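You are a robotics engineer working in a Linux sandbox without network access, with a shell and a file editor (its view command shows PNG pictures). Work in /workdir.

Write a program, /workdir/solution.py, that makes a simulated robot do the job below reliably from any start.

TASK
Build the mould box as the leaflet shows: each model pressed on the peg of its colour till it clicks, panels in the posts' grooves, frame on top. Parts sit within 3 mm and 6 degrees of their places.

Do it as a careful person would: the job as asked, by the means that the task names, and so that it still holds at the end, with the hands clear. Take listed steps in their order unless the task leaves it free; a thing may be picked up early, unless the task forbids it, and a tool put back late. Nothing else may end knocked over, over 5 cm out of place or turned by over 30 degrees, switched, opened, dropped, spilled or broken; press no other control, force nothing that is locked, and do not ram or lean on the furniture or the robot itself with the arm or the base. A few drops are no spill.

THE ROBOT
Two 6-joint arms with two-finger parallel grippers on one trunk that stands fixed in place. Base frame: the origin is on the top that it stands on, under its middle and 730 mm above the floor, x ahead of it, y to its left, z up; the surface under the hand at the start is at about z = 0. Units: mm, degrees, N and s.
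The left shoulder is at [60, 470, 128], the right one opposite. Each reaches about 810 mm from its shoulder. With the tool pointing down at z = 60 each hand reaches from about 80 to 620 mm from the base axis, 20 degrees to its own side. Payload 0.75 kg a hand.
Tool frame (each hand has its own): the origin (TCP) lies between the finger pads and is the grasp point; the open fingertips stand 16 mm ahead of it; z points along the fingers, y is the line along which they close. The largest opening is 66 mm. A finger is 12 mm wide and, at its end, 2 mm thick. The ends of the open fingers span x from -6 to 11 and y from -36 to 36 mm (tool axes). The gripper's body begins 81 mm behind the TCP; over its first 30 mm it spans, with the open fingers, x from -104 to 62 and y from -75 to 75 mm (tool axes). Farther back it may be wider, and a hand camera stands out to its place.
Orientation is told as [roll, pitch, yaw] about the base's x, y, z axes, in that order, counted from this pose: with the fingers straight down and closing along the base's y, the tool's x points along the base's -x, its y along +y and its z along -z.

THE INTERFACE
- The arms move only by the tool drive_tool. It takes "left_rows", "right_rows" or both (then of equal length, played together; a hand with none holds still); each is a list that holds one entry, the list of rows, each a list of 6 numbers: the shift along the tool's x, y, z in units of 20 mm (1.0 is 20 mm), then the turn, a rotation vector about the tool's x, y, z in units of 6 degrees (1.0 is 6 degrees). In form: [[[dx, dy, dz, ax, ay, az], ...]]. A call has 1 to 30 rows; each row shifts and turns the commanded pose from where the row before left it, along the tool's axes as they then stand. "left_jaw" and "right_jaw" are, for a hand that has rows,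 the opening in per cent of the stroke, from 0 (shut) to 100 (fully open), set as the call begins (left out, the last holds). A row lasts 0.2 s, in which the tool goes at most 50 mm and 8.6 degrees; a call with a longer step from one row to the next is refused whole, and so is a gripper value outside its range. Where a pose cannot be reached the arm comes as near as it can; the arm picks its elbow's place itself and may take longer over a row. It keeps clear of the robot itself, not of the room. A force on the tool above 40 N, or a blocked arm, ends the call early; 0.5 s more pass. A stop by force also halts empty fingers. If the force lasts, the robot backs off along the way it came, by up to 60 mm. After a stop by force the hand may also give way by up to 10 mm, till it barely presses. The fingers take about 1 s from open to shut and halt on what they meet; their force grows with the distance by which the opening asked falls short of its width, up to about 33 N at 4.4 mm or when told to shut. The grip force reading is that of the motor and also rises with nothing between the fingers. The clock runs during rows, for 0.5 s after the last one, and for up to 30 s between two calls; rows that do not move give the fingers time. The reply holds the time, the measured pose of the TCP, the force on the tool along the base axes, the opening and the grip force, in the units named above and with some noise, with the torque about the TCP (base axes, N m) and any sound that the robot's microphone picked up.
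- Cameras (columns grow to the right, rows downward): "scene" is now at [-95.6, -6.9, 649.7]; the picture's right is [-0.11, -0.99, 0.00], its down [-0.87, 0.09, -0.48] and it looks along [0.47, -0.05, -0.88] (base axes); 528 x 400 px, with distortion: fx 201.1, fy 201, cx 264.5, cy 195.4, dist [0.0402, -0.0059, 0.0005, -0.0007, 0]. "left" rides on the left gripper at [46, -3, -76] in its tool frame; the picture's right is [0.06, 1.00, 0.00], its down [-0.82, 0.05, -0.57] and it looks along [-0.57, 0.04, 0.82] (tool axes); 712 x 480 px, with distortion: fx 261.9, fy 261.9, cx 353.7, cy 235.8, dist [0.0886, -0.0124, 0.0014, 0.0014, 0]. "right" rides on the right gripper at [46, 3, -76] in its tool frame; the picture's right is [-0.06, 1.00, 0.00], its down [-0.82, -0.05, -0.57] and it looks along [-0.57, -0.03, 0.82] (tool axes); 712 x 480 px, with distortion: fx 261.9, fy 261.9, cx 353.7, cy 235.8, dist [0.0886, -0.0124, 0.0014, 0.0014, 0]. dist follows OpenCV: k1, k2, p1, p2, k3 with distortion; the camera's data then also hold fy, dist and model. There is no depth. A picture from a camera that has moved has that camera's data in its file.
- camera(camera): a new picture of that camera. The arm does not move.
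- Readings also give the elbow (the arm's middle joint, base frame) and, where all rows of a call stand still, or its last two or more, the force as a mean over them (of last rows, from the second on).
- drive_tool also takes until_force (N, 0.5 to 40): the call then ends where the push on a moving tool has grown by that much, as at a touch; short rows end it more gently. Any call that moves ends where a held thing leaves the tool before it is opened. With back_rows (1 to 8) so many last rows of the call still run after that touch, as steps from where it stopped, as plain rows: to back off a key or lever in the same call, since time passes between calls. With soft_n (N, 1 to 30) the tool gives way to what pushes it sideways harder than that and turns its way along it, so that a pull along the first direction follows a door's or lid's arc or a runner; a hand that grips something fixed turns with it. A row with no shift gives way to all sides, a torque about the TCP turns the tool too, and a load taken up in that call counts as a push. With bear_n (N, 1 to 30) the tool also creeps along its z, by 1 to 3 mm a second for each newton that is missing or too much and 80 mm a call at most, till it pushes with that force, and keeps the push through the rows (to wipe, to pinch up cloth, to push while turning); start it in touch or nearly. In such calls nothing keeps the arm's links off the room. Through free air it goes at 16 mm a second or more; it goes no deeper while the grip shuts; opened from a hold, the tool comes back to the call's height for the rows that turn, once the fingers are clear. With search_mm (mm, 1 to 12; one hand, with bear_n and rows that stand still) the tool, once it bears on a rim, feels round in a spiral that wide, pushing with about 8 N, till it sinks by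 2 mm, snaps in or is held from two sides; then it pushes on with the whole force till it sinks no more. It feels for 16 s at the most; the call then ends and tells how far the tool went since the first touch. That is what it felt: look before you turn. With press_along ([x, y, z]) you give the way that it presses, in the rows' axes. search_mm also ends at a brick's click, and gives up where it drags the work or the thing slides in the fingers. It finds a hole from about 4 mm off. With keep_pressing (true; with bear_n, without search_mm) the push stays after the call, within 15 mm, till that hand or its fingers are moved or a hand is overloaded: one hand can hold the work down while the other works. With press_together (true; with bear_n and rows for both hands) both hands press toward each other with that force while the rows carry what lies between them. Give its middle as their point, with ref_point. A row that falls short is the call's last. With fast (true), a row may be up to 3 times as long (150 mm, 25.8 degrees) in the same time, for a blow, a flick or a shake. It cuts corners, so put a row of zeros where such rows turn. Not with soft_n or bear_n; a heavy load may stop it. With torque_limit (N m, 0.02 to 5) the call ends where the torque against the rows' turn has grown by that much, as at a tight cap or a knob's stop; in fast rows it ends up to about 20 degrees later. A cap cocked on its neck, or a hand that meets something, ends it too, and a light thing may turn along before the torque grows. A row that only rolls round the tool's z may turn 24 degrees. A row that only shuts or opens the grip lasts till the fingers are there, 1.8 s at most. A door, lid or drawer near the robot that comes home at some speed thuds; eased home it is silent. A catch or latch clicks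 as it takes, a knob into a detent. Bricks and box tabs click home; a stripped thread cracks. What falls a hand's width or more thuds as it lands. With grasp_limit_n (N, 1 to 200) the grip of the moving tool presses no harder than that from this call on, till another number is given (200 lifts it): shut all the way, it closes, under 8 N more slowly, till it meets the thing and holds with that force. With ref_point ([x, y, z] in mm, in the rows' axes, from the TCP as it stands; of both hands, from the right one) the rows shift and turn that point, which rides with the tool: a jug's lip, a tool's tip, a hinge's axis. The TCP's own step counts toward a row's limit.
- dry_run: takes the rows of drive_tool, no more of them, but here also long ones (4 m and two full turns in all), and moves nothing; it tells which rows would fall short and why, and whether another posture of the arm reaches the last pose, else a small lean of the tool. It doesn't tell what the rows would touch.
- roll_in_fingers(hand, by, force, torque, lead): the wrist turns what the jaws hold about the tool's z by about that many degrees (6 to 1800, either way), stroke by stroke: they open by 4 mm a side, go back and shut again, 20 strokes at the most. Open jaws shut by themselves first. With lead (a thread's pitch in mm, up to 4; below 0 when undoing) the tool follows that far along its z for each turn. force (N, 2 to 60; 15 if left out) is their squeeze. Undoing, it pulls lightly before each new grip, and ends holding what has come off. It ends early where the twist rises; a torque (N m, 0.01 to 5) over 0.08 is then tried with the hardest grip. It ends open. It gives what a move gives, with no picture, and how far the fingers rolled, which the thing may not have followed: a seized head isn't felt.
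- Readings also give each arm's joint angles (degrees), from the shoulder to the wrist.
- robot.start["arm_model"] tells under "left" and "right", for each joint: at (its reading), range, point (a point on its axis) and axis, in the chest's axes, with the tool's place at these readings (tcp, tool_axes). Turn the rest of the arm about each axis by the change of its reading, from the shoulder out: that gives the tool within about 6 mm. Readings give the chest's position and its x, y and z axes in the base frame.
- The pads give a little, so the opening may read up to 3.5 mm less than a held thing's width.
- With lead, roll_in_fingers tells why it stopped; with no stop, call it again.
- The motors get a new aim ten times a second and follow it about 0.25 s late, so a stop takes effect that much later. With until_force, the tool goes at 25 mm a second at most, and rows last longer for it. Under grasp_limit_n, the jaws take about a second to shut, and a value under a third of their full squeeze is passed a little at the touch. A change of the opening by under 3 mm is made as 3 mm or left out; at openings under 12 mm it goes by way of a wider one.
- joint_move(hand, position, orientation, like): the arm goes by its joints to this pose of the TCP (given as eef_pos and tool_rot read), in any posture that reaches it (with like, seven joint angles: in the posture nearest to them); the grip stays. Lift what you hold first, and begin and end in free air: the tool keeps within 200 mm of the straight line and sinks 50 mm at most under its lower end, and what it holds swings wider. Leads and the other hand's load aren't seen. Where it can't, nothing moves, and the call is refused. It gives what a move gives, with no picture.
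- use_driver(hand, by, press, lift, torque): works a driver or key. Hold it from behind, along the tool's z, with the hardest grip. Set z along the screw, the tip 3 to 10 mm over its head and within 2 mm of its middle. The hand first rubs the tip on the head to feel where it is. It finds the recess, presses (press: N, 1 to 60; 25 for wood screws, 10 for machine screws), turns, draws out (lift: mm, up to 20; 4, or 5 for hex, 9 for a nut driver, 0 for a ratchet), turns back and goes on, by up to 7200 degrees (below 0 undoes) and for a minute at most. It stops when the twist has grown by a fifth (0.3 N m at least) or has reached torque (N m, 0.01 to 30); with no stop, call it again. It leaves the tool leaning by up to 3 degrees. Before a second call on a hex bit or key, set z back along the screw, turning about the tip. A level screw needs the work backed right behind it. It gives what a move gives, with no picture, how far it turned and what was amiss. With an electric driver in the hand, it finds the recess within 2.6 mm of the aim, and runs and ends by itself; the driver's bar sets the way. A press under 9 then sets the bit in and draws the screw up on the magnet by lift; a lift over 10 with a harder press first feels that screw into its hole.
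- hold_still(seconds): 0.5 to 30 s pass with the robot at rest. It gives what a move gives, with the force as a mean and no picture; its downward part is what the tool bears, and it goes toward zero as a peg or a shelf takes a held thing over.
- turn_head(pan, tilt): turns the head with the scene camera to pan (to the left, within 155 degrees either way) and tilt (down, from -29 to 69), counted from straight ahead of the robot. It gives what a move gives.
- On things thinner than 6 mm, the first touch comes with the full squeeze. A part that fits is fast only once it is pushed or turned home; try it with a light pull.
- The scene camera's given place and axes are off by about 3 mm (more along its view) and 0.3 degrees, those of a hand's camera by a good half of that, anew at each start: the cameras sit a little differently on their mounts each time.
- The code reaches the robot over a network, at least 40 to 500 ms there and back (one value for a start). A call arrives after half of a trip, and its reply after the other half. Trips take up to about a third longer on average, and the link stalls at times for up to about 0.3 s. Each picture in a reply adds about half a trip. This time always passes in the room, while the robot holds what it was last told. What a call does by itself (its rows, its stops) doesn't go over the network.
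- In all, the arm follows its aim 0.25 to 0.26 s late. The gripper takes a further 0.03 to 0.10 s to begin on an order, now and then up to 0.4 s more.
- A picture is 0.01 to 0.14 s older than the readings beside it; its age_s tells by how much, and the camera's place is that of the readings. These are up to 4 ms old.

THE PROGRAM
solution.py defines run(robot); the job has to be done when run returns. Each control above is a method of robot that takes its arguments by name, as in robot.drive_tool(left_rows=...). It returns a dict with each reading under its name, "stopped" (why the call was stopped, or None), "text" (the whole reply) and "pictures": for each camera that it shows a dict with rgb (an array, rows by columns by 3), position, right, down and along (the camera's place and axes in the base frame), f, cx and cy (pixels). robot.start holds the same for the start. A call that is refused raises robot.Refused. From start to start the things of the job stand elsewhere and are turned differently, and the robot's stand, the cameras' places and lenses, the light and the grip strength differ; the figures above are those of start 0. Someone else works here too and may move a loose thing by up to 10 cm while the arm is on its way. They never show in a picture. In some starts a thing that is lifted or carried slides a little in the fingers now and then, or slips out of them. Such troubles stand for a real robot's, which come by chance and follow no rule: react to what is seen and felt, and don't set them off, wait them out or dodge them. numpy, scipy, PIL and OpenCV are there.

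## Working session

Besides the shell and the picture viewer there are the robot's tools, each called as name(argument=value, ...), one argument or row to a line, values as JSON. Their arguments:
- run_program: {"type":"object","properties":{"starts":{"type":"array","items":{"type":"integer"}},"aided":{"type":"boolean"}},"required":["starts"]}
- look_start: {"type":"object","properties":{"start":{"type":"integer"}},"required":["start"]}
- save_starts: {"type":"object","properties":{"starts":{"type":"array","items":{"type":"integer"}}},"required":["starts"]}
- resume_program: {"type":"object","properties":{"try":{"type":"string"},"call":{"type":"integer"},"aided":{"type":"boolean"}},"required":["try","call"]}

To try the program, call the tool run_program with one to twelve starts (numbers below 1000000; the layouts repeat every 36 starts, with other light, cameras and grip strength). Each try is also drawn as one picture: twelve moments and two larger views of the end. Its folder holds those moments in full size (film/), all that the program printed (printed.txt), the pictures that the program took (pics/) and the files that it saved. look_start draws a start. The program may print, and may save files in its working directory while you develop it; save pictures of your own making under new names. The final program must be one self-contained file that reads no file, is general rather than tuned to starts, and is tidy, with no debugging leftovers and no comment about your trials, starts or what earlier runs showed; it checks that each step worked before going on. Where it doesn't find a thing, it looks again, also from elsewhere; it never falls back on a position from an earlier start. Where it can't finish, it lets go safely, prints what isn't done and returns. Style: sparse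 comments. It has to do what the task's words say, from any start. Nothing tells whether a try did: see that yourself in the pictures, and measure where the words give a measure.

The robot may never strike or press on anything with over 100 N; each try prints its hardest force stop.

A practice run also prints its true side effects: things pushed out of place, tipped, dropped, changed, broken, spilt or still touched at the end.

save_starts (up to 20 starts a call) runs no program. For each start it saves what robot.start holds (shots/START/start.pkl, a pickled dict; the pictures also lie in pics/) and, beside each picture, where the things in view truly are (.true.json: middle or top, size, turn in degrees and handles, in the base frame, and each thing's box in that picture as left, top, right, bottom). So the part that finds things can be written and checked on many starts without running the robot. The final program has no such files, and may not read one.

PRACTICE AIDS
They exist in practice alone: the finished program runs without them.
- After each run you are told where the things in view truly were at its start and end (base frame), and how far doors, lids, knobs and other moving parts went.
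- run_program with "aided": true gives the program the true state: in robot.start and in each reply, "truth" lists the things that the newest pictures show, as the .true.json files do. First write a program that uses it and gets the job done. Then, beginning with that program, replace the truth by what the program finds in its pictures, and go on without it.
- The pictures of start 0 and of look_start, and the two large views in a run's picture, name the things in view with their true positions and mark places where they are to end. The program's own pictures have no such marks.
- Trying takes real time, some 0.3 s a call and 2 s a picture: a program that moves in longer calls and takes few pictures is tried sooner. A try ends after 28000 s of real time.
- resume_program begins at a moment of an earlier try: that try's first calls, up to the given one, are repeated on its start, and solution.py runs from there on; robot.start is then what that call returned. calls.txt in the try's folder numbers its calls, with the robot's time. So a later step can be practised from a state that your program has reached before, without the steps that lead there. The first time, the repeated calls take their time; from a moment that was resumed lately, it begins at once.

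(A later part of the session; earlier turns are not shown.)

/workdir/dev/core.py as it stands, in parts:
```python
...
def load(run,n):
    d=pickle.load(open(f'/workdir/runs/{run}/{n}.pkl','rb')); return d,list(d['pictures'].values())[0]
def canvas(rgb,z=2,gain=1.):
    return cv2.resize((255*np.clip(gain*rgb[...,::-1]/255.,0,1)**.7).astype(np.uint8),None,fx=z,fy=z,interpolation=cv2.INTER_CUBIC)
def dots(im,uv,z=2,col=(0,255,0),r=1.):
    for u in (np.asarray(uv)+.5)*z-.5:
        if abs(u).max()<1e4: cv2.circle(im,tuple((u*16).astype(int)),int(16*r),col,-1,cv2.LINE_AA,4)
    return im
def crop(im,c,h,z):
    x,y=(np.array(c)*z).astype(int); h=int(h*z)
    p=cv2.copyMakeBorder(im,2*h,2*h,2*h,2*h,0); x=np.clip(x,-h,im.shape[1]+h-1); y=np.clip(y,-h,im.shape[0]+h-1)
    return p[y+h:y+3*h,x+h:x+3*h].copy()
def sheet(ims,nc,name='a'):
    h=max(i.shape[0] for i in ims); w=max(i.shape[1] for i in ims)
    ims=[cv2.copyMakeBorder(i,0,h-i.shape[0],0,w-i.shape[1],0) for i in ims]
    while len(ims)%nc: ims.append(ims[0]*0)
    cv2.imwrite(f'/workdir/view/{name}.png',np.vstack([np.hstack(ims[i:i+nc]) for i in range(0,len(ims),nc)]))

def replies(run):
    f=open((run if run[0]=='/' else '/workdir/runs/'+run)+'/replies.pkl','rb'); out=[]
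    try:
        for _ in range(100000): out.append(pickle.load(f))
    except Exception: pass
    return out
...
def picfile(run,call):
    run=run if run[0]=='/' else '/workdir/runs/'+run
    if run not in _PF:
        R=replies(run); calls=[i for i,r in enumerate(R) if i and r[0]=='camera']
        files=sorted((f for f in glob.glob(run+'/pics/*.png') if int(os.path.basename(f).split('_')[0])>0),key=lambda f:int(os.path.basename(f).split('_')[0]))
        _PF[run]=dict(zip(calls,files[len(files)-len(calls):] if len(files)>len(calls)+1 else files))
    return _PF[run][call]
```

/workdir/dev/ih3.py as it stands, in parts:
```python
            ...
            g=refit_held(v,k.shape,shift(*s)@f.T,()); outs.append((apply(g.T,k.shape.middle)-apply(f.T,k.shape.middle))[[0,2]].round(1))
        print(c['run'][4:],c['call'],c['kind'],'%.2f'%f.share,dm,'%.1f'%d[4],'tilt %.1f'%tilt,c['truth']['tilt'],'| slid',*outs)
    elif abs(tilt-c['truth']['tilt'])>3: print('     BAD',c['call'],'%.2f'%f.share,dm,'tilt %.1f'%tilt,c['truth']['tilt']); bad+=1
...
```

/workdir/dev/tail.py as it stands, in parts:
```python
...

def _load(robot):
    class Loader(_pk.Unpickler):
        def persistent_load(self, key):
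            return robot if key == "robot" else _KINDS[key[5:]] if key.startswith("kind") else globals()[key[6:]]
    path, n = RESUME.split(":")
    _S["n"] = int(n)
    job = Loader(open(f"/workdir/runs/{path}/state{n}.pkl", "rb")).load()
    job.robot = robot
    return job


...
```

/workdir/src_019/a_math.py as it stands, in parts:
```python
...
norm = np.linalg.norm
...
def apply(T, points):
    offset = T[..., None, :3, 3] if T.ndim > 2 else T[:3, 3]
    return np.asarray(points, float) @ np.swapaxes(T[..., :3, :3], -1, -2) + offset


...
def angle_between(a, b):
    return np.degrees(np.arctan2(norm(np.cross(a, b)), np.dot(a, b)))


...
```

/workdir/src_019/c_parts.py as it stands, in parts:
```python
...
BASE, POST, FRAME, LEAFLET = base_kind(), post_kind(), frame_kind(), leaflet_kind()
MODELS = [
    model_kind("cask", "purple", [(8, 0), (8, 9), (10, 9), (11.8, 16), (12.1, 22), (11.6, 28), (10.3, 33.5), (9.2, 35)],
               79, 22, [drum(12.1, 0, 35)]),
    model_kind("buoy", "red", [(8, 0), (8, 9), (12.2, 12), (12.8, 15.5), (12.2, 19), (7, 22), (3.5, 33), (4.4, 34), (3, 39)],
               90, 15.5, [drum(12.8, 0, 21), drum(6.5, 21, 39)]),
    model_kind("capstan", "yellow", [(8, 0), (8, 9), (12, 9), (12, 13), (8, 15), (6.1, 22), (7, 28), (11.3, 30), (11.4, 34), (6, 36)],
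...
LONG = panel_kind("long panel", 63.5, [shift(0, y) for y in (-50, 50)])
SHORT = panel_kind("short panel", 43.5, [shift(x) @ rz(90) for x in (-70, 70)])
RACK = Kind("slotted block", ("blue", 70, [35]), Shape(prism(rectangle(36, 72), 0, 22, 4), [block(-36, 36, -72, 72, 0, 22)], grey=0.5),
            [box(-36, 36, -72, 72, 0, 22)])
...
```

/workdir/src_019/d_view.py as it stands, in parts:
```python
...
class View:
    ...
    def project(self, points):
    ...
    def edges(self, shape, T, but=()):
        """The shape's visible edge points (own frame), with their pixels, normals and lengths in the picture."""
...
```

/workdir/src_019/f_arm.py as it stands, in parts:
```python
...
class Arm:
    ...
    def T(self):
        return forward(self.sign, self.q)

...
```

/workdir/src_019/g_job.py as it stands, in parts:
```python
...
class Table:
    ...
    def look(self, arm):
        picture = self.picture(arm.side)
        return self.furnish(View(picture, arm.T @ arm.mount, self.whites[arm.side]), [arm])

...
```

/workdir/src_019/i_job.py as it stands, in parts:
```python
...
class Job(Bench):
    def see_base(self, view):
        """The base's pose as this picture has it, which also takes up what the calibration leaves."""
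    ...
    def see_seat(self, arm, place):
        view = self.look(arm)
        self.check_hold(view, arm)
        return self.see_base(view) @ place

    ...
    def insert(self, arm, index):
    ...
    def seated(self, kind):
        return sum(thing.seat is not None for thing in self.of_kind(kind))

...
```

```bash
cd /workdir && cat dev/core.py; sed -n '/^ 12[2-6] /p' runs/019_start5/log.txt | cut -c1-220; ls runs/019_start5 | head -20; python3 - <<'EOF'
import sys; sys.path.insert(0,'dev')
from core import *
R=replies('019_start5')
print(type(R),len(R))
print(R[121][2]['truth'] if isinstance(R[121],tuple) else R[121])
EOF
```

```text
import glob,pickle,json,sys,os
def _load(parts='abc'):
    for f in sorted(glob.glob('/workdir/src/*.py')):
        if os.path.basename(f)[0] in parts: exec(compile(open(f).read(),f,'exec'),globals())
_load(os.environ.get('PARTS','abcdefgh'))
np.set_printoptions(precision=2,suppress=True,linewidth=170)
def load(run,n):
    d=pickle.load(open(f'/workdir/runs/{run}/{n}.pkl','rb')); return d,list(d['pictures'].values())[0]
def canvas(rgb,z=2,gain=1.):
    return cv2.resize((255*np.clip(gain*rgb[...,::-1]/255.,0,1)**.7).astype(np.uint8),None,fx=z,fy=z,interpolation=cv2.INTER_CUBIC)
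def dots(im,uv,z=2,col=(0,255,0),r=1.):
    for u in (np.asarray(uv)+.5)*z-.5:
        if abs(u).max()<1e4: cv2.circle(im,tuple((u*16).astype(int)),int(16*r),col,-1,cv2.LINE_AA,4)
    return im
def crop(im,c,h,z):
    x,y=(np.array(c)*z).astype(int); h=int(h*z)
    p=cv2.copyMakeBorder(im,2*h,2*h,2*h,2*h,0); x=np.clip(x,-h,im.shape[1]+h-1); y=np.clip(y,-h,im.shape[0]+h-1)
    return p[y+h:y+3*h,x+h:x+3*h].copy()
def sheet(ims,nc,name='a'):
    h=max(i.shape[0] for i in ims); w=max(i.shape[1] for i in ims)
    ims=[cv2.copyMakeBorder(i,0,h-i.shape[0],0,w-i.shape[1],0) for i in ims]
    while len(ims)%nc: ims.append(ims[0]*0)
    cv2.imwrite(f'/workdir/view/{name}.png',np.vstack([np.hstack(ims[i:i+nc]) for i in range(0,len(ims),nc)]))

def replies(run):
    f=open((run if run[0]=='/' else '/workdir/runs/'+run)+'/replies.pkl','rb'); out=[]
    try:
        for _ in range(100000): out.append(pickle.load(f))
    except Exception: pass
    return out
_PF={}
def picfile(run,call):
    run=run if run[0]=='/' else '/workdir/runs/'+run
    if run not in _PF:
        R=replies(run); calls=[i for i,r in enumerate(R) if i and r[0]=='camera']
        files=sorted((f for f in glob.glob(run+'/pics/*.png') if int(os.path.basename(f).split('_')[0])>0),key=lambda f:int(os.path.basename(f).split('_')[0]))
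        _PF[run]=dict(zip(calls,files[len(files)-len(calls):] if len(files)>len(calls)+1 else files))
    return _PF[run][call]
 122  319.0    . r 6 [ 189.3 -119.9   47.4] F [1.1 1.3 3.4] w 23.60 
 122  319.0    . short [-0.24  0.42  0.16 -0.35 -0.15  0.8 ] way [ 1  1  1 -1  1  1] cart [ 1.12 -1.14 -2.94  0.04  0.24 -0.24]
 123  320.4    . r 4 [ 189.6 -120.2   47.3] F [ 0.7 -4.8  5.7] w 23.60 
 123  320.4    . short [-0.15  0.5   0.04 -0.22 -0.01  0.78] way [-1  1  0  0  0  1] cart [ 0.85 -0.76 -2.85  0.08  0.18 -0.31]
 124  321.8    . r 4 [ 189.7 -120.3   47.3] F [ 1.  -3.8  5.9] w 23.60 
 124  321.8    . short [-0.14  0.42  0.04 -0.09 -0.07  0.84] way [-1  1  0  0  0  1] cart [ 0.72 -0.83 -2.64  0.2   0.32 -0.41]
 125  323.2    . r 4 [ 189.7 -120.3   47.3] F [ 0.2 -4.   6.9] w 23.60 
 125  323.2    . short [-0.11  0.44  0.02 -0.07 -0.    0.87] way [-1  1  0  0  0  1] cart [ 0.72 -0.83 -2.58  0.23  0.28 -0.45]
 125  323.2 hover [-0.66 -0.22 13.9  -0.13 -0.22 -0.05]
 126  324.8    . r 8 [ 187.2 -117.2   48.3] F [-0.3  0.7  3.2] w 23.60 stopped in row 5 (right hand): the force on the tool passed its limit at 45 N (the readings are from after the stop); the commanded pose is now the m
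 126  324.8 !! TROUBLE Trouble the right arm was stopped: stopped in row 5 (right hand): the force on the tool passed its limit at 45 N (the readings are from after the stop); the commanded pose is now the measured one
 126  324.8 == buoy
 126  324.8 plan buoy 6.94 1 None [ 156.21 -226.21   12.8 ] lean 63.00 27.85
calls.txt
film
film.png
fit001.pkl
fit002.pkl
fit003.pkl
fit004.pkl
fit005.pkl
fit006.pkl
fit007.pkl
fit008.pkl
fit009.pkl
fit010.pkl
fit011.pkl
fit012.pkl
fit013.pkl
fit014.pkl
fit015.pkl
fit016.pkl
fit017.pkl
<class 'list'> 275
[{'name': 'mould base', 'centre': [208.0, -80.0, 12.0], 'size': [190.0, 150.0, 23.0], 'yaw': 73.0, 'tilt': 0, 'foot_top_z': [0.0, 23.0]}, {'name': 'corner post', 'centre': [239.0, 69.0, 36.0], 'size': [22.0, 22.0, 71.0], 'yaw': 168.0, 'tilt': 0, 'foot_top_z': [0.0, 71.0]}, {'name': 'corner post', 'centre': [27.0, 82.0, 36.0], 'size': [22.0, 22.0, 71.0], 'yaw': 84.0, 'tilt': 0, 'foot_top_z': [0.0, 71.0]}, {'name': 'corner post', 'centre': [249.0, 321.0, 36.0], 'size': [22.0, 22.0, 71.0], 'yaw': -59.0, 'tilt': 0, 'foot_top_z': [0.0, 71.0]}, {'name': 'corner post', 'centre': [168.0, 91.0, 36.0], 'size': [22.0, 22.0, 71.0], 'yaw': -79.0, 'tilt': 0, 'foot_top_z': [0.0, 71.0]}, {'name': 'short side panel', 'centre': [269.0, 172.0, 34.0], 'size': [87.0, 5.0, 52.0], 'yaw': -90.0, 'tilt': 0, 'foot_top_z': [8.0, 60.0]}, {'name': 'short side panel', 'centre': [305.0, 172.0, 34.0], 'size': [87.0, 5.0, 52.0], 'yaw': -90.0, 'tilt': 0, 'foot_top_z': [8.0, 60.0]}, {'name': 'long side panel', 'centre': [341.0, 172.0, 34.0], 'size': [127.0, 5.0, 52.0], 'yaw': -90.0, 'tilt': 0, 'foot_top_z': [8.0, 60.0]}, {'name': 'long side panel', 'centre': [377.0, 172.0, 34.0], 'size': [127.0, 5.0, 52.0], 'yaw': -90.0, 'tilt': 0, 'foot_top_z': [8.0, 60.0]}, {'name': 'tie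 frame', 'centre': [291.0, -425.0, 6.0], 'size': [164.0, 124.0, 11.0], 'yaw': 151.0, 'tilt': 0, 'foot_top_z': [0.0, 11.0]}, {'name': 'model buoy', 'centre': [198.0, -115.0, 62.0], 'size': [25.0, 25.0, 39.0], 'yaw': -151.0, 'tilt': 3, 'foot_top_z': [42.0, 82.0]}, {'name': 'model cask', 'centre': [208.0, -80.0, 34.0], 'size': [24.0, 24.0, 35.0], 'yaw': 175.0, 'tilt': 0, 'foot_top_z': [16.0, 51.0]}, {'name': 'model capstan', 'centre': [295.0, -238.0, 12.0], 'size': [24.0, 24.0, 36.0], 'yaw': -77.0, 'tilt': 93, 'foot_top_z': [-1.0, 25.0]}, {'name': 'tug funnel', 'centre': [340.0, 510.0, 20.0], 'size': [17.0, 17.0, 40.0], 'yaw': -90.0, 'tilt': 0, 'foot_top_z': [0.0, 40.0]}, {'name': 'tug funnel', 'centre': [270.0, 515.0, 20.0], 'size': [17.0, 17.0, 40.0], 'yaw': -90.0, 'tilt': 0, 'foot_top_z': [0.0, 40.0]}, {'name': 'lamp mast', 'centre': [285.0, 440.0, 27.0], 'size': [15.0, 15.0, 54.0], 'yaw': -90.0, 'tilt': 0, 'foot_top_z': [0.0, 54.0]}]
```

View /workdir/runs/019_start5/film.png

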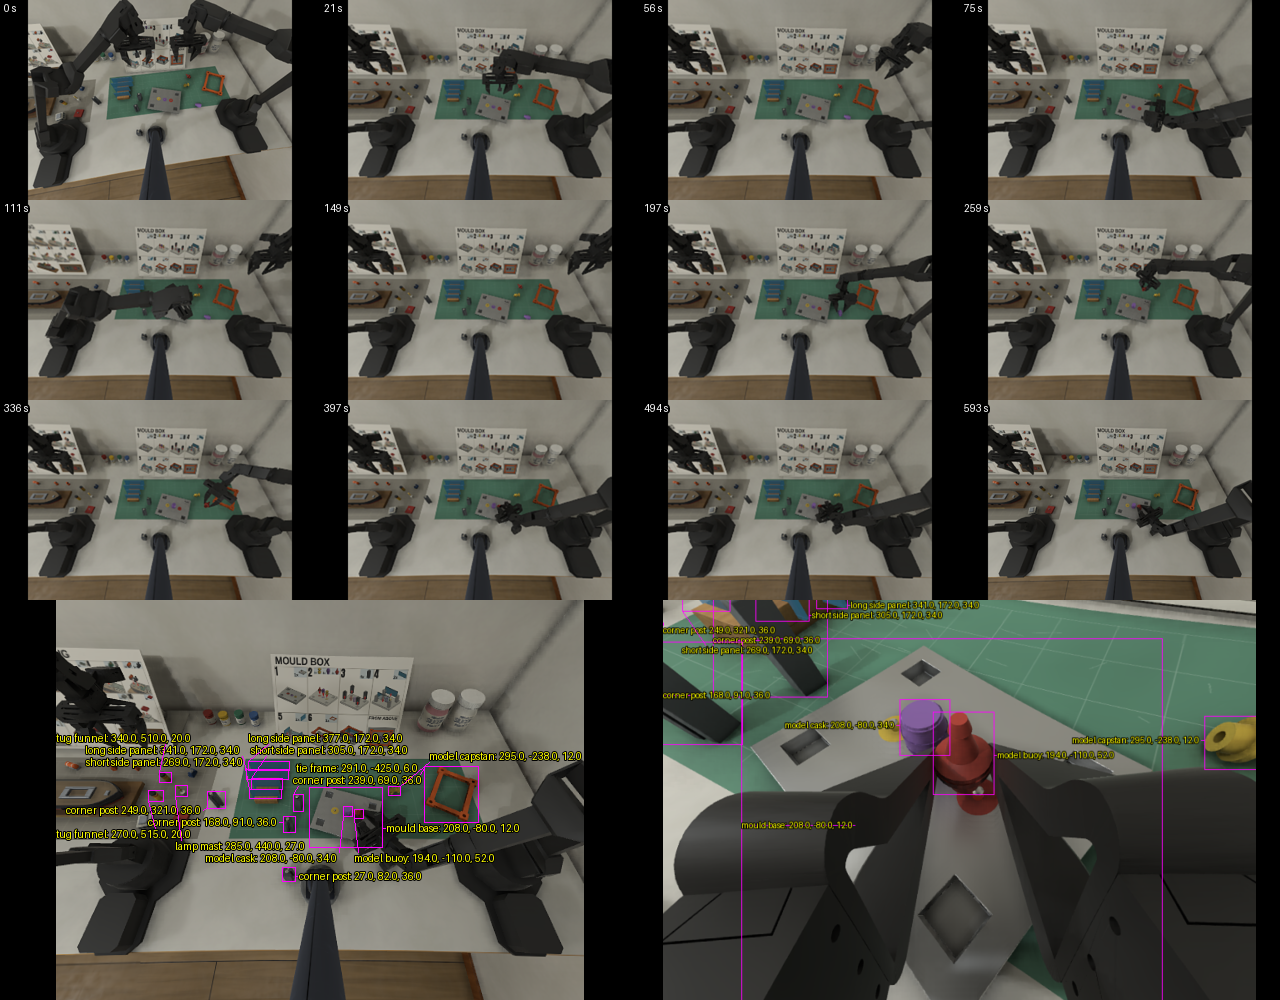

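```bash
cd /workdir/dev && sed -i "s/os.environ.get('PARTS','abcdefgh')/os.environ.get('PARTS','abcdefghi')/; s/^def _load(parts='abc'):/def _load0(parts='abc'):/; s/^_load(os/_load0(os/" core.py && cat >> core.py <<'EOF'

# ---- replaying states
def note(*a): pass
def show(*a): pass
def check(*a): pass
def checkpoint(*a): pass
KINDS={k.name:k for k in MODELS+[BASE,POST,FRAME,LEAFLET,LONG,SHORT,RACK]}
NAMES={"base":"mould base","post":"corner post","frame":"tie frame","long panel":"long side panel","short panel":"short side panel","cask":"model cask","buoy":"model buoy","capstan":"model capstan"}
def state(run,n,robot=None):
    class L(pickle.Unpickler):
        def persistent_load(s,key): return robot if key=='robot' else KINDS[key[5:]] if key.startswith('kind') else globals()[key[6:]]
    return L(open(f'/workdir/runs/{run}/state{n}.pkl','rb')).load()
def states(run): return sorted(int(os.path.basename(f)[5:-4]) for f in glob.glob(f'/workdir/runs/{run}/state*.pkl'))
def picture(run,R,n):
    p=dict(list(R[n][2]['pictures'].values())[0]); p['rgb']=cv2.imread(picfile(run,n))[...,::-1]; return p
def truth_of(r,thing):
    c=[t for t in r['truth'] if t['name']==NAMES[thing.kind.name]]
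    return min(c,key=lambda t:norm(np.array(t['centre'])-thing.middle)) if c else None
EOF
cat > seat.py <<'EOF'
from core import *
kinds=sys.argv[1].split(',')
for run in sys.argv[2:]:
    R=replies(run)
    for n in states(run):
        if n+1>=len(R) or R[n+1][0]!='camera' or R[n+1][1]['camera']=='scene': continue
        job=state(run,n); arm=[a for a in job.arms if a.side==R[n+1][1]['camera']][0]
        if not arm.held or not any(k in arm.held.kind.name for k in kinds): continue
        job.picture=lambda c:picture(run,R,n+1)
        th=arm.held; prior=arm.T@th.taken
        B=job.see_seat(arm,np.eye(4)); t=truth_of(R[n+1][2],th); b=truth_of(R[n+1][2],job.base)
        if not t or not b: continue
        def err(T):
            e=(apply(T,th.kind.shape.middle)-apply(B,(0,0,-4.5)))-(np.array(t['centre'])-b['centre'])
            u=arm.T[:2,2] if arm.T[2,2]>-.97 else arm.T[:2,0]; u=u/norm(u)
            return np.array([e[:2]@u,np.cross(np.r_[u,0],e)[2],e[2]])
        print(run[4:],n,th.kind.name,arm.side[0],'lean %.0f'%angle_between(arm.T[:3,2],(0,0,-1)),'cam','up' if arm.T[2,0]>0 else 'dn','err(fwd,side,z)',err(th.T).round(1),'prior',err(prior).round(1),'tilt %.1f'%angle_between(th.T[:3,2],(0,0,1)),t['tilt'])
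EOF
sed -i 's/^def _load(robot)/def _load(robot)/' tail.py; timeout 500 python3 seat.py cask,buoy,capstan 019_start{0,1,2,4,5} 2>&1 | tail -60
```

```text
start0 59 cask r lean 39 cam up err(fwd,side,z) [-0.3 -1.2  2.7] prior [ 0.4 -1.   1.5] tilt 0.5 2
start0 84 buoy r lean 60 cam dn err(fwd,side,z) [-0.3 -0.3  0.5] prior [-1.1 -0.2  0.4] tilt 0.1 0
start0 109 capstan r lean 45 cam up err(fwd,side,z) [ 0.7 -1.  -0.6] prior [ 0.7 -1.2 -0.6] tilt 0.4 1
start1 55 cask r lean 38 cam up err(fwd,side,z) [-0.4  0.3  3.2] prior [-0.5  0.3  2.2] tilt 0.8 0
start1 105 buoy l lean 38 cam up err(fwd,side,z) [-0.3  0.6  2.2] prior [-3.6  1.1  3.8] tilt 1.7 1
start1 143 capstan r lean 45 cam up err(fwd,side,z) [ 0.6 -1.1 -0.3] prior [ 0.7 -1.2  0.1] tilt 0.4 0
start2 55 cask r lean 45 cam dn err(fwd,side,z) [ 0.3 -0.2  0.6] prior [-0.3 -0.3  0.9] tilt 0.2 1
start2 62 cask r lean 46 cam dn err(fwd,side,z) [0.6 0.4 0.9] prior [0.  0.3 1.2] tilt 0.4 1
start2 69 cask r lean 47 cam dn err(fwd,side,z) [0.6 0.  0.8] prior [-0.  -0.1  1.1] tilt 1.2 1
start2 91 buoy r lean 45 cam up err(fwd,side,z) [-0.   0.4  1.7] prior [-0.2  0.6  1.7] tilt 0.4 1
start2 95 buoy r lean 46 cam up err(fwd,side,z) [-0.3  0.1  2.3] prior [-0.7  0.2  2.1] tilt 3.5 4
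start2 102 buoy r lean 50 cam up err(fwd,side,z) [-0.1  0.3  1.3] prior [-0.5  0.2  1.3] tilt 3.1 5
start2 154 capstan r lean 45 cam up err(fwd,side,z) [-0.4 -0.3 -0.2] prior [-0.4 -0.1 -0.2] tilt 1.5 0
start2 158 capstan r lean 43 cam up err(fwd,side,z) [-0.4 -0.4 -0.7] prior [-0.4 -0.4 -0.7] tilt 0.4 1
start4 54 cask r lean 38 cam up err(fwd,side,z) [0.8 0.2 2.3] prior [1.1 0.3 1.2] tilt 0.0 0
start4 81 buoy r lean 45 cam up err(fwd,side,z) [-0.3 -0.2  1.9] prior [-0.  -0.2  1. ] tilt 0.3 1
start4 123 capstan r lean 45 cam up err(fwd,side,z) [ 1.4  0.  -0.7] prior [ 1.3 -0.  -1.1] tilt 0.9 1
start5 68 cask r lean 45 cam up err(fwd,side,z) [-1.   0.4  3.6] prior [-0.8  0.3  2.2] tilt 1.1 0
start5 111 buoy r lean 45 cam up err(fwd,side,z) [-1.3  0.9  2.3] prior [-1.   0.8  1.6] tilt 0.6 0
start5 116 buoy r lean 46 cam up err(fwd,side,z) [-0.6  0.   1.4] prior [-1.1 -0.3  1.4] tilt 13.1 13
start5 120 buoy r lean 60 cam up err(fwd,side,z) [-0.8  0.4  1.5] prior [-1.   0.4  1.2] tilt 2.4 3
start5 148 buoy r lean 45 cam up err(fwd,side,z) [-1.1  1.   2.2] prior [-0.9  0.8  1.9] tilt 1.0 1
start5 155 buoy r lean 46 cam up err(fwd,side,z) [-0.9  0.3  2.3] prior [-0.8  0.1  2. ] tilt 1.5 1
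start5 162 buoy r lean 47 cam up err(fwd,side,z) [-0.2  0.6  2.7] prior [-0.2  0.3  2.5] tilt 1.3 1
start5 169 buoy r lean 47 cam up err(fwd,side,z) [-0.9  0.5  2.2] prior [-1.4  0.2  1.9] tilt 8.8 9
start5 173 buoy r lean 57 cam up err(fwd,side,z) [-0.6  0.1  1.7] prior [-0.8  0.1  1.7] tilt 0.9 0
start5 178 buoy r lean 58 cam up err(fwd,side,z) [-0.5  1.1  1.8] prior [-0.7  1.1  1.7] tilt 0.8 1
start5 183 buoy r lean 58 cam up err(fwd,side,z) [-0.2  0.7  1.3] prior [-1.   0.7  1.2] tilt 7.6 8
start5 209 buoy r lean 45 cam up err(fwd,side,z) [-0.7  1.1  2.5] prior [-0.5  0.9  2. ] tilt 0.9 1
start5 216 buoy r lean 46 cam up err(fwd,side,z) [-0.5  0.1  2.3] prior [-0.4 -0.1  1.8] tilt 2.3 2
start5 223 buoy r lean 46 cam up err(fwd,side,z) [-0.8  0.7  2.7] prior [-0.6  0.5  2.1] tilt 2.2 2
start5 230 buoy r lean 46 cam up err(fwd,side,z) [-0.3  0.5  2.4] prior [-0.3  0.3  1.9] tilt 1.4 1
start5 236 buoy r lean 47 cam up err(fwd,side,z) [-0.2  0.9  2.3] prior [-0.2  0.7  1.8] tilt 1.4 1
start5 240 buoy r lean 48 cam up err(fwd,side,z) [-0.9  1.   2. ] prior [-1.   0.8  1.6] tilt 1.2 1
start5 245 buoy r lean 48 cam up err(fwd,side,z) [-0.9  0.6  2.3] prior [-1.   0.4  1.9] tilt 1.6 1
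start5 253 buoy r lean 47 cam up err(fwd,side,z) [-0.1  0.9  2. ] prior [-0.6  0.7  1.8] tilt 0.2 1
start5 257 buoy r lean 49 cam up err(fwd,side,z) [-0.6  0.9  1.7] prior [-1.3  0.6  1.1] tilt 8.6 9
start5 264 buoy r lean 59 cam up err(fwd,side,z) [-0.5  0.3  2. ] prior [-0.5  0.3  1.8] tilt 1.1 0
start5 268 buoy r lean 59 cam up err(fwd,side,z) [-0.6  0.5  1.4] prior [-0.9  0.6  1.2] tilt 3.0 4
```

```bash
cd /workdir && ls runs | tail -12; for r in runs/017_*; do echo $r; grep -E "rubbed|line up|lowered|== |bear" $r/log.txt | sed -e 's/  */ /g' -e 's/\[ /[/g' | cut -c1-110 | head -36; done
```

```text
017_start13
017_start2
017_start6
018_start1
018_start13
018_start6
019_start0
019_start1
019_start2
019_start3
019_start4
019_start5
runs/017_start1
 41 133.2 == cask
 56 173.3 line up [1.76 -2.13 16.93 -2.71 -0.65 -0.08]
 61 180.2 line up [1.22 0.1 2.08 -2.66 -0.31 0.43]
 61 180.2 == cask
 62 185.3 rubbed 1.20 -0.43 [2.31 0.48 7.43 -1.79 0.78 -4.66] [1.4 1. -0.3] False
 63 190.8 rubbed 1.80 -0.50 [2.65 1.07 7.98 -2.51 -0.23 -4.87] [0.5 0.1 0.4] False
 65 198.4 rubbed 2.40 -0.17 [1.14 -0.22 7.17 -3.41 -0.75 -4.47] [-0.1 -0.5 0.3] False
 66 203.6 rubbed 1.60 1.58 [-0.12 -0.59 5.42 -2.25 1.03 -8.41] [-1.4 -1.2 0.2] False
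 67 210.0 rubbed 2.00 4.73 [0.01 -0.94 2.27 -3.45 0.78 -10.95] [1.1 3.5 -0.6] False
 68 212.1 lowered [0.09 0.52 1.32 -3.34 0.99 -11.06] [0.4 2.5 -0.4] False
 70 213.9 bear 5 [-0.64 -1.26 1.18 -5.82 2.02 -11.29] [1.4 3.3 4.8] False
 71 215.4 bear 10 [-1.23 -2.57 0.18 -5.93 2.13 -11.43] [3.4 6.3 4.4] True
 76 220.5 == buoy
 93 264.1 line up [4.35 0.09 19.17 7.76 -8.8 -0.09]
 98 274.5 line up [0.44 -1.03 1.66 0.97 -0.48 -8.4 ]
 98 274.5 == buoy
 99 280.6 rubbed 1.20 -0.50 [2.63 1.35 7.8 2.29 -1.95 -6.68] [-0.1 0.4 1.1] False
 100 286.4 rubbed 1.80 0.34 [2.54 0.53 6.66 2.72 -1.54 -7.5 ] [0. 0.4 -2.3] False
 102 294.1 rubbed 2.40 1.81 [1.58 0.06 5.19 3.03 -1.07 -7.73] [0.4 0.5 1.5] False
 103 299.4 rubbed 1.60 2.04 [1.57 0.22 4.96 3.41 -1.35 -7.65] [-2. -3.3 2.4] False
 104 301.3 rubbed 2.00 2.67 [1.62 0. 4.33 3.67 -1.66 -7.53] [-1.3 -2.6 -0.3] False
 106 302.8 line up [1.96 1.25 -4.4 3.33 -1.46 -7.39]
 108 306.4 line up [0.83 -0.2 0.47 1.31 -1.83 -7.12]
 108 306.4 == buoy
 109 312.5 rubbed 1.20 0.02 [1.94 1.25 6.98 2.28 -2.98 -5.58] [1.1 -0.5 -2.6] False
 110 318.3 rubbed 1.80 0.74 [1.52 0.46 6.26 1.73 -2.07 -3.79] [2. 5. 0.5] False
 112 325.9 rubbed 2.40 1.91 [1.19 0.04 5.09 2.02 -2.1 -3.53] [-1.8 -1.1 0.6] False
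 113 331.0 rubbed 1.60 1.99 [1.31 0.38 5.01 2.71 -2.29 -3.51] [-3.3 -3.2 1. ] False
 114 337.2 rubbed 2.00 1.70 [1.1 0.49 5.3 3.07 -2.39 -3.32] [-1. 0. 2.7] False
 116 338.6 line up [2.78 1.48 -1.05 2.99 -2.45 -2.94]
 119 343.4 line up [0.28 -0.09 1.33 1.24 -1.46 -1.35]
 119 343.4 == buoy
 120 349.2 rubbed 1.20 -0.50 [1.85 1.47 9.02 2.12 -3.26 0.77] [-1.2 -1.4 -0.4] False
 121 354.7 rubbed 1.80 -0.50 [2.29 1.67 8.98 2.56 -3.65 0.92] [-0.6 -0.3 -1. ] False
 123 362.3 rubbed 2.40 -0.50 [1.79 1.13 7.9 2.98 -3.61 0.67] [-0.6 -1. -0.8] False
 124 367.4 rubbed 1.60 0.76 [1.72 0.89 6.24 3.36 -3.56 0.93] [2. 0.9 -3.9] False
runs/017_start13
 41 132.3 == cask
 60 187.2 == cask
 74 220.4 line up [-2.68 3.14 19.56 2.36 0.64 0.68]
 76 222.6 line up [0.14 -0.46 0.65 0.6 0.08 0.52]
 76 222.6 == cask
 77 227.2 rubbed 1.20 1.65 [-0.47 -0.28 5.35 1.11 -1.03 -0.69] [-0.1 2.1 2.8] False
 78 232.5 rubbed 1.80 1.58 [-0.45 0.42 5.42 1.7 0.28 -3.73] [-1.1 1. 0.1] False
 80 240.0 rubbed 2.40 0.69 [-0.47 0.31 6.31 1.55 -2.57 -1.48] [-0.7 -1.8 3.1] False
 81 245.1 rubbed 1.60 1.13 [-0.83 0.77 5.87 1.69 0.3 -6.26] [2.8 4.9 -0.1] False
 82 251.4 rubbed 2.00 1.14 [-0.51 0.74 5.86 1.48 -2.87 -3.95] [1.4 1.6 3. ] False
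 84 252.8 line up [-0.63 0.18 -0.31 1.2 -2.88 -4.01]
 84 252.8 == cask
 85 257.5 rubbed 1.20 0.74 [-0.49 0.54 6.26 2.18 0.1 -9.51] [-0.6 1.2 0. ] False
 86 263.4 rubbed 1.80 1.05 [-0.75 0.18 5.95 2.06 -3.63 -6.75] [-2. -2.8 -0.1] False
 88 271.1 rubbed 2.40 1.25 [-0.62 -0.1 5.75 2.25 -0.13 -13.19] [-1.5 -3.1 -0.5] False
 89 276.7 rubbed 1.60 1.48 [-0.42 0.83 5.52 2.95 -0.31 -14.96] [0.7 1.4 2.2] False
 91 284.2 rubbed 2.00 1.73 [-0.58 0.36 5.27 3.49 -0.36 -16.65] [-0.6 1.9 -0.6] False
 93 285.8 line up [-0.5 0.85 2.26 3.47 -0.81 -16.54]
 93 285.8 == cask
 94 291.2 rubbed 1.20 2.03 [-0.39 0.59 4.97 2.87 -0.26 -17.28] [3.3 7.8 0.4] False
 95 293.6 rubbed 1.80 2.17 [-0.29 0.65 4.83 3.65 -0.33 -18.85] [-0.5 2.6 1.7] False
 96 296.3 rubbed 2.40 2.24 [-0.24 0.72 4.76 4.32 -0.36 -20.28] [-2. 0.7 0.9] False
 97 298.9 rubbed 1.60 2.21 [-0.32 0.23 4.79 5.02 -1.02 -21.03] [-1.1 0.7 1.1] False
 98 301.8 rubbed 2.00 2.22 [-0.21 0.29 4.78 6.08 -0.98 -23.47] [-2. 0.4 1.3] False
 99 303.3 == cask
 101 309.1 line up [3.38 -2.86 13.91 -1.7 -0.32 -0.13]
 106 315.6 line up [1.09 -0.32 1.16 -2.14 -0.68 0.51]
 106 315.6 == cask
 107 320.4 rubbed 1.20 1.59 [-0.01 0.06 5.41 -0.92 1.58 -3.69] [1. 0.5 0.4] False
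 108 325.9 rubbed 1.80 1.93 [0. -0.08 5.07 -1.16 -1.41 -2. ] [-1.6 0. 1. ] False
 109 332.5 rubbed 2.40 1.27 [-0.02 0.25 5.73 -0.35 -0.36 -4.06] [-1.6 -2.7 1.6] False
 110 337.6 rubbed 1.60 1.10 [0.09 0.47 5.9 -0.51 -3.23 -1.88] [0.2 1.1 0.6] False
 111 343.7 rubbed 2.00 1.54 [0.22 1.05 5.46 -0.36 -0.24 -6.82] [-1.8 -1.9 1. ] False
 113 345.1 line up [-0.19 -0.08 -2.2 0.62 0.27 -6.88]
 113 345.1 == cask
 114 350.0 rubbed 1.20 1.12 [-0.23 0.03 5.88 0.49 -3.59 -4.22] [1. 1.6 0.8] False
runs/017_start2
 42 145.0 == cask
 56 184.8 line up [1.23 2.05 17.79 -0.09 0.84 0.79]
 58 187.4 line up [-0.59 -0.26 -0.14 -0.02 2.72 -1.33]
 58 187.4 == cask
 59 192.3 rubbed 1.20 1.54 [0.57 0.73 5.46 -1. 0.96 3.11] [0.7 2.4 -0.1] False
 60 197.9 rubbed 1.80 3.31 [0.79 0.5 3.69 -0.48 2.1 2.94] [1. 2.2 -1.6] False
 61 199.7 rubbed 2.40 5.55 [0.65 0.2 1.45 -1.1 2.78 4.23] [0.6 -1.4 -1.3] False
 62 201.4 lowered [0.36 0.4 1.35 -0.54 2.87 3.65] [-1.4 -2. 1.3] False
 64 203.6 bear 5 [0.76 0.19 1.04 -0.8 2.44 4.11] [-0.1 -0.4 4.9] False
 65 205.1 bear 10 [0.07 0.22 -0.12 -0.88 2.56 4.33] [0.9 2.6 6.8] True
 70 210.5 == buoy
 84 250.6 line up [5.1 1.7 19.74 6.18 -15.12 -0.45]
 89 261.7 line up [-0.98 0.62 0.07 3.81 -6.03 7.08]
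 94 272.1 line up [-0.57 0.58 0.06 3.88 -5.41 8.12]
 94 272.1 == buoy
 95 278.4 rubbed 1.20 -0.50 [0.09 1.75 9.96 8. -0.89 3.35] [-0.9 0.6 3.3] False
 96 284.2 rubbed 1.80 -0.50 [0.55 2.26 9.87 8.09 -2.64 6.93] [-1.5 -3.3 -0.3] False
 98 292.4 rubbed 2.40 -0.50 [0.74 2.35 10.04 5.6 -5.74 15.14] [0.6 -1. 0.8] False
 99 298.4 rubbed 1.60 -0.50 [0.53 2.35 9.45 7.82 -4.08 13.97] [1.4 0.9 2. ] False
 101 306.2 rubbed 2.00 -0.50 [0.91 2.11 9.69 6.22 -5.6 19.95] [0. 0.9 1.4] False
 103 307.7 line up [1.1 1.44 1.45 6.4 -5.5 19.88]
 108 321.4 line up [0.31 0.06 1.24 5.79 -5.52 20.52]
 113 334.9 line up [-0.42 -0.26 0.35 5.59 -4.79 22.34]
 113 334.9 == buoy
 114 342.0 rubbed 1.20 -0.50 [1.45 2.01 9.7 5.56 -5.48 22.98] [1.7 4. 3. ] False
 116 349.9 rubbed 1.80 -0.50 [1.18 1.37 9.93 8.17 -4.14 21.13] [2.1 -1.2 1.4] False
 118 358.9 rubbed 2.40 1.31 [1.36 1.2 5.69 6.38 -4.94 24.84] [2.2 3. -1.4] False
 119 365.5 rubbed 1.60 2.50 [0.31 -0.11 4.5 6.22 -4.11 25.62] [1.2 5. -0.2] False
 120 368.7 rubbed 2.00 3.08 [-0.08 0.54 3.92 7.83 -3.97 26.28] [1.2 1.2 2.4] False
 122 370.5 line up [3.3 2.21 1.97 8.7 -4.78 25.72]
 127 386.1 line up [-0.23 0.47 0.32 7.15 -5.35 28.15]
 132 401.3 line up [1.16 -0.23 0.62 3.67 -2.66 23.26]
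 132 401.3 == buoy
 133 408.8 rubbed 1.20 -0.50 [2.03 2.26 8.87 4.32 -2.39 23.04] [1.9 4. 0.3] False
 134 415.6 rubbed 1.80 0.56 [0.91 0.52 6.44 4.48 -2.44 23.5 ] [0.9 2.6 -1.8] False
 136 424.9 rubbed 2.40 2.04 [-0.27 -0.06 4.96 4.33 -3.23 25.21] [-0.1 1.6 1.3] False
runs/017_start6
 41 140.5 == cask
 53 180.1 line up [4.29 1.5 16.48 1.83 1.75 -0.48]
 55 182.8 line up [-0.19 0.52 1.73 0.2 0.03 -1.15]
 55 182.8 == cask
 56 188.1 rubbed 1.20 -0.50 [0.02 3.88 8.33 0.83 0.07 -0.1 ] [1.4 3. 0. ] False
 57 193.7 rubbed 1.80 -0.30 [0.06 1.86 7.3 0.36 1.74 0.11] [2.2 6. 1.7] False
 58 200.6 rubbed 2.40 0.46 [-0.77 0.53 6.54 1.56 2.15 -1.48] [-3. -11.8 0. ] False
 59 205.8 rubbed 1.60 1.45 [-1.01 0.41 5.55 1.18 2.55 -0.67] [-3.5 -8.8 0. ] False
 60 211.9 rubbed 2.00 4.97 [-0.65 0.36 2.03 1.25 2.2 -0.13] [-3.1 -8.6 -1.6] False
 61 213.4 lowered [-0.13 0.38 1.78 -0.33 -0.11 2.63] [-1.8 -0.2 3. ] False
 63 215.6 bear 5 [-0.17 0.4 1.43 -0.02 0.18 2.81] [0.2 0. 6.1] False
 64 217.1 bear 10 [0.29 0.05 0. -0.29 0.26 3.36] [0.3 3.4 10. ] True
 69 222.5 == buoy
 85 263.5 line up [-1.76 1.06 17.99 0.28 -0.23 0.23]
 89 269.4 line up [-0.31 0.56 0.11 -0.05 -0.05 -0.19]
 89 269.4 == buoy
 90 274.6 rubbed 1.20 3.28 [-0.74 0.82 3.72 0.19 0.15 0.67] [-1.2 -7.2 -0.1] False
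 91 276.2 rubbed 1.80 3.82 [-0.54 0.75 3.18 0.4 0.43 0.48] [-0.9 2.2 4.5] False
 92 277.8 lowered [0.36 -0.07 3.27 0.29 0.08 1.12] [-2.4 -4.5 5.6] False
 94 280.0 bear 5 [0.31 -0.04 3.35 0.16 -0.02 1.31] [-1.6 4. 9. ] False
 95 281.6 bear 10 [0.38 0.02 3.15 0.03 0.02 1.53] [-2.6 3.1 15.4] False
 96 283.1 bear 15 [0.17 -0.05 2.27 -0.15 -0.09 2.09] [-3.1 -2.8 17.1] True
 101 288.5 == capstan
 116 329.6 line up [-1.59 0.2 19.12 -1.37 -0.21 -0.04]
 121 337.2 line up [-1.3 1.31 0.68 -2.38 -0.38 0.44]
 125 342.8 line up [-0.08 0.61 0.13 -2.79 -0.7 0.18]
 125 342.8 == capstan
 126 348.1 rubbed 1.20 0.42 [-0.48 1.67 6.58 -1.92 -0.31 -1.85] [0.3 -1.2 0.1] False
 127 353.5 rubbed 1.80 0.24 [0.34 3.11 6.76 -2.45 -0.63 -2.17] [4.5 4.7 -0.6] False
 129 361.3 rubbed 2.40 1.43 [-0.08 1.37 5.57 -3.32 -0.7 -2.03] [-2. -0.3 -1.2] False
 130 366.5 rubbed 1.60 3.36 [-0.6 0.78 3.64 -4.4 -0.75 -2.44] [1.6 -0.2 -1. ] False
 131 368.2 rubbed 2.00 3.32 [-0.35 1.44 3.68 -3.75 -0.47 -3.43] [-1.2 -1.4 -0.1] False
 133 370.0 line up [-1.14 0.73 1.03 -10.84 -1.67 -3.44]
 138 380.6 line up [-0.15 0.99 1.78 -4.53 -0.78 -5.81]
 143 389.4 line up [-0.36 -0.12 1.17 -5.27 -0.64 -5.79]
 143 389.4 == capstan
```

```bash
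cd /workdir/dev && cat > seated.py <<'EOF'
# overlays of seated models at their nominal seat
from core import *
ims=[]
for run in sys.argv[2:]:
    R=replies(run); S=states(run)
    for n in S:
        if n<44 or R[n][0]!='camera' or R[n][1]['camera']=='scene': continue
        job=state(run,n); arm=[a for a in job.arms if a.side==R[n][1]['camera']][0]
        last=[t for t in job.things if t.kind in MODELS and t.seat is not None]
        if arm.held or not last or job.seated(POST): continue
        th=max(last,key=lambda t:MODELS.index(t.kind))
        if th.kind.name not in sys.argv[1]: continue
        job.picture=lambda c:picture(run,R,n)
        v=job.look(arm); T=job.see_base(v)@th.kind.seats[0]
        uv=v.edges(th.kind.shape,T,[th])[1]; c=v.project(apply(T,th.kind.shape.middle))
        rgb=picture(run,R,n)['rgb']
        ims+=[crop(canvas(rgb,4,1.5),c,48,4),crop(dots(canvas(rgb,4,1.5),uv,4),c,48,4)]
sheet(ims,4)
EOF
timeout 300 python3 seated.py cask,buoy 019_start{0,1,4}
```

```text
(no output)
```

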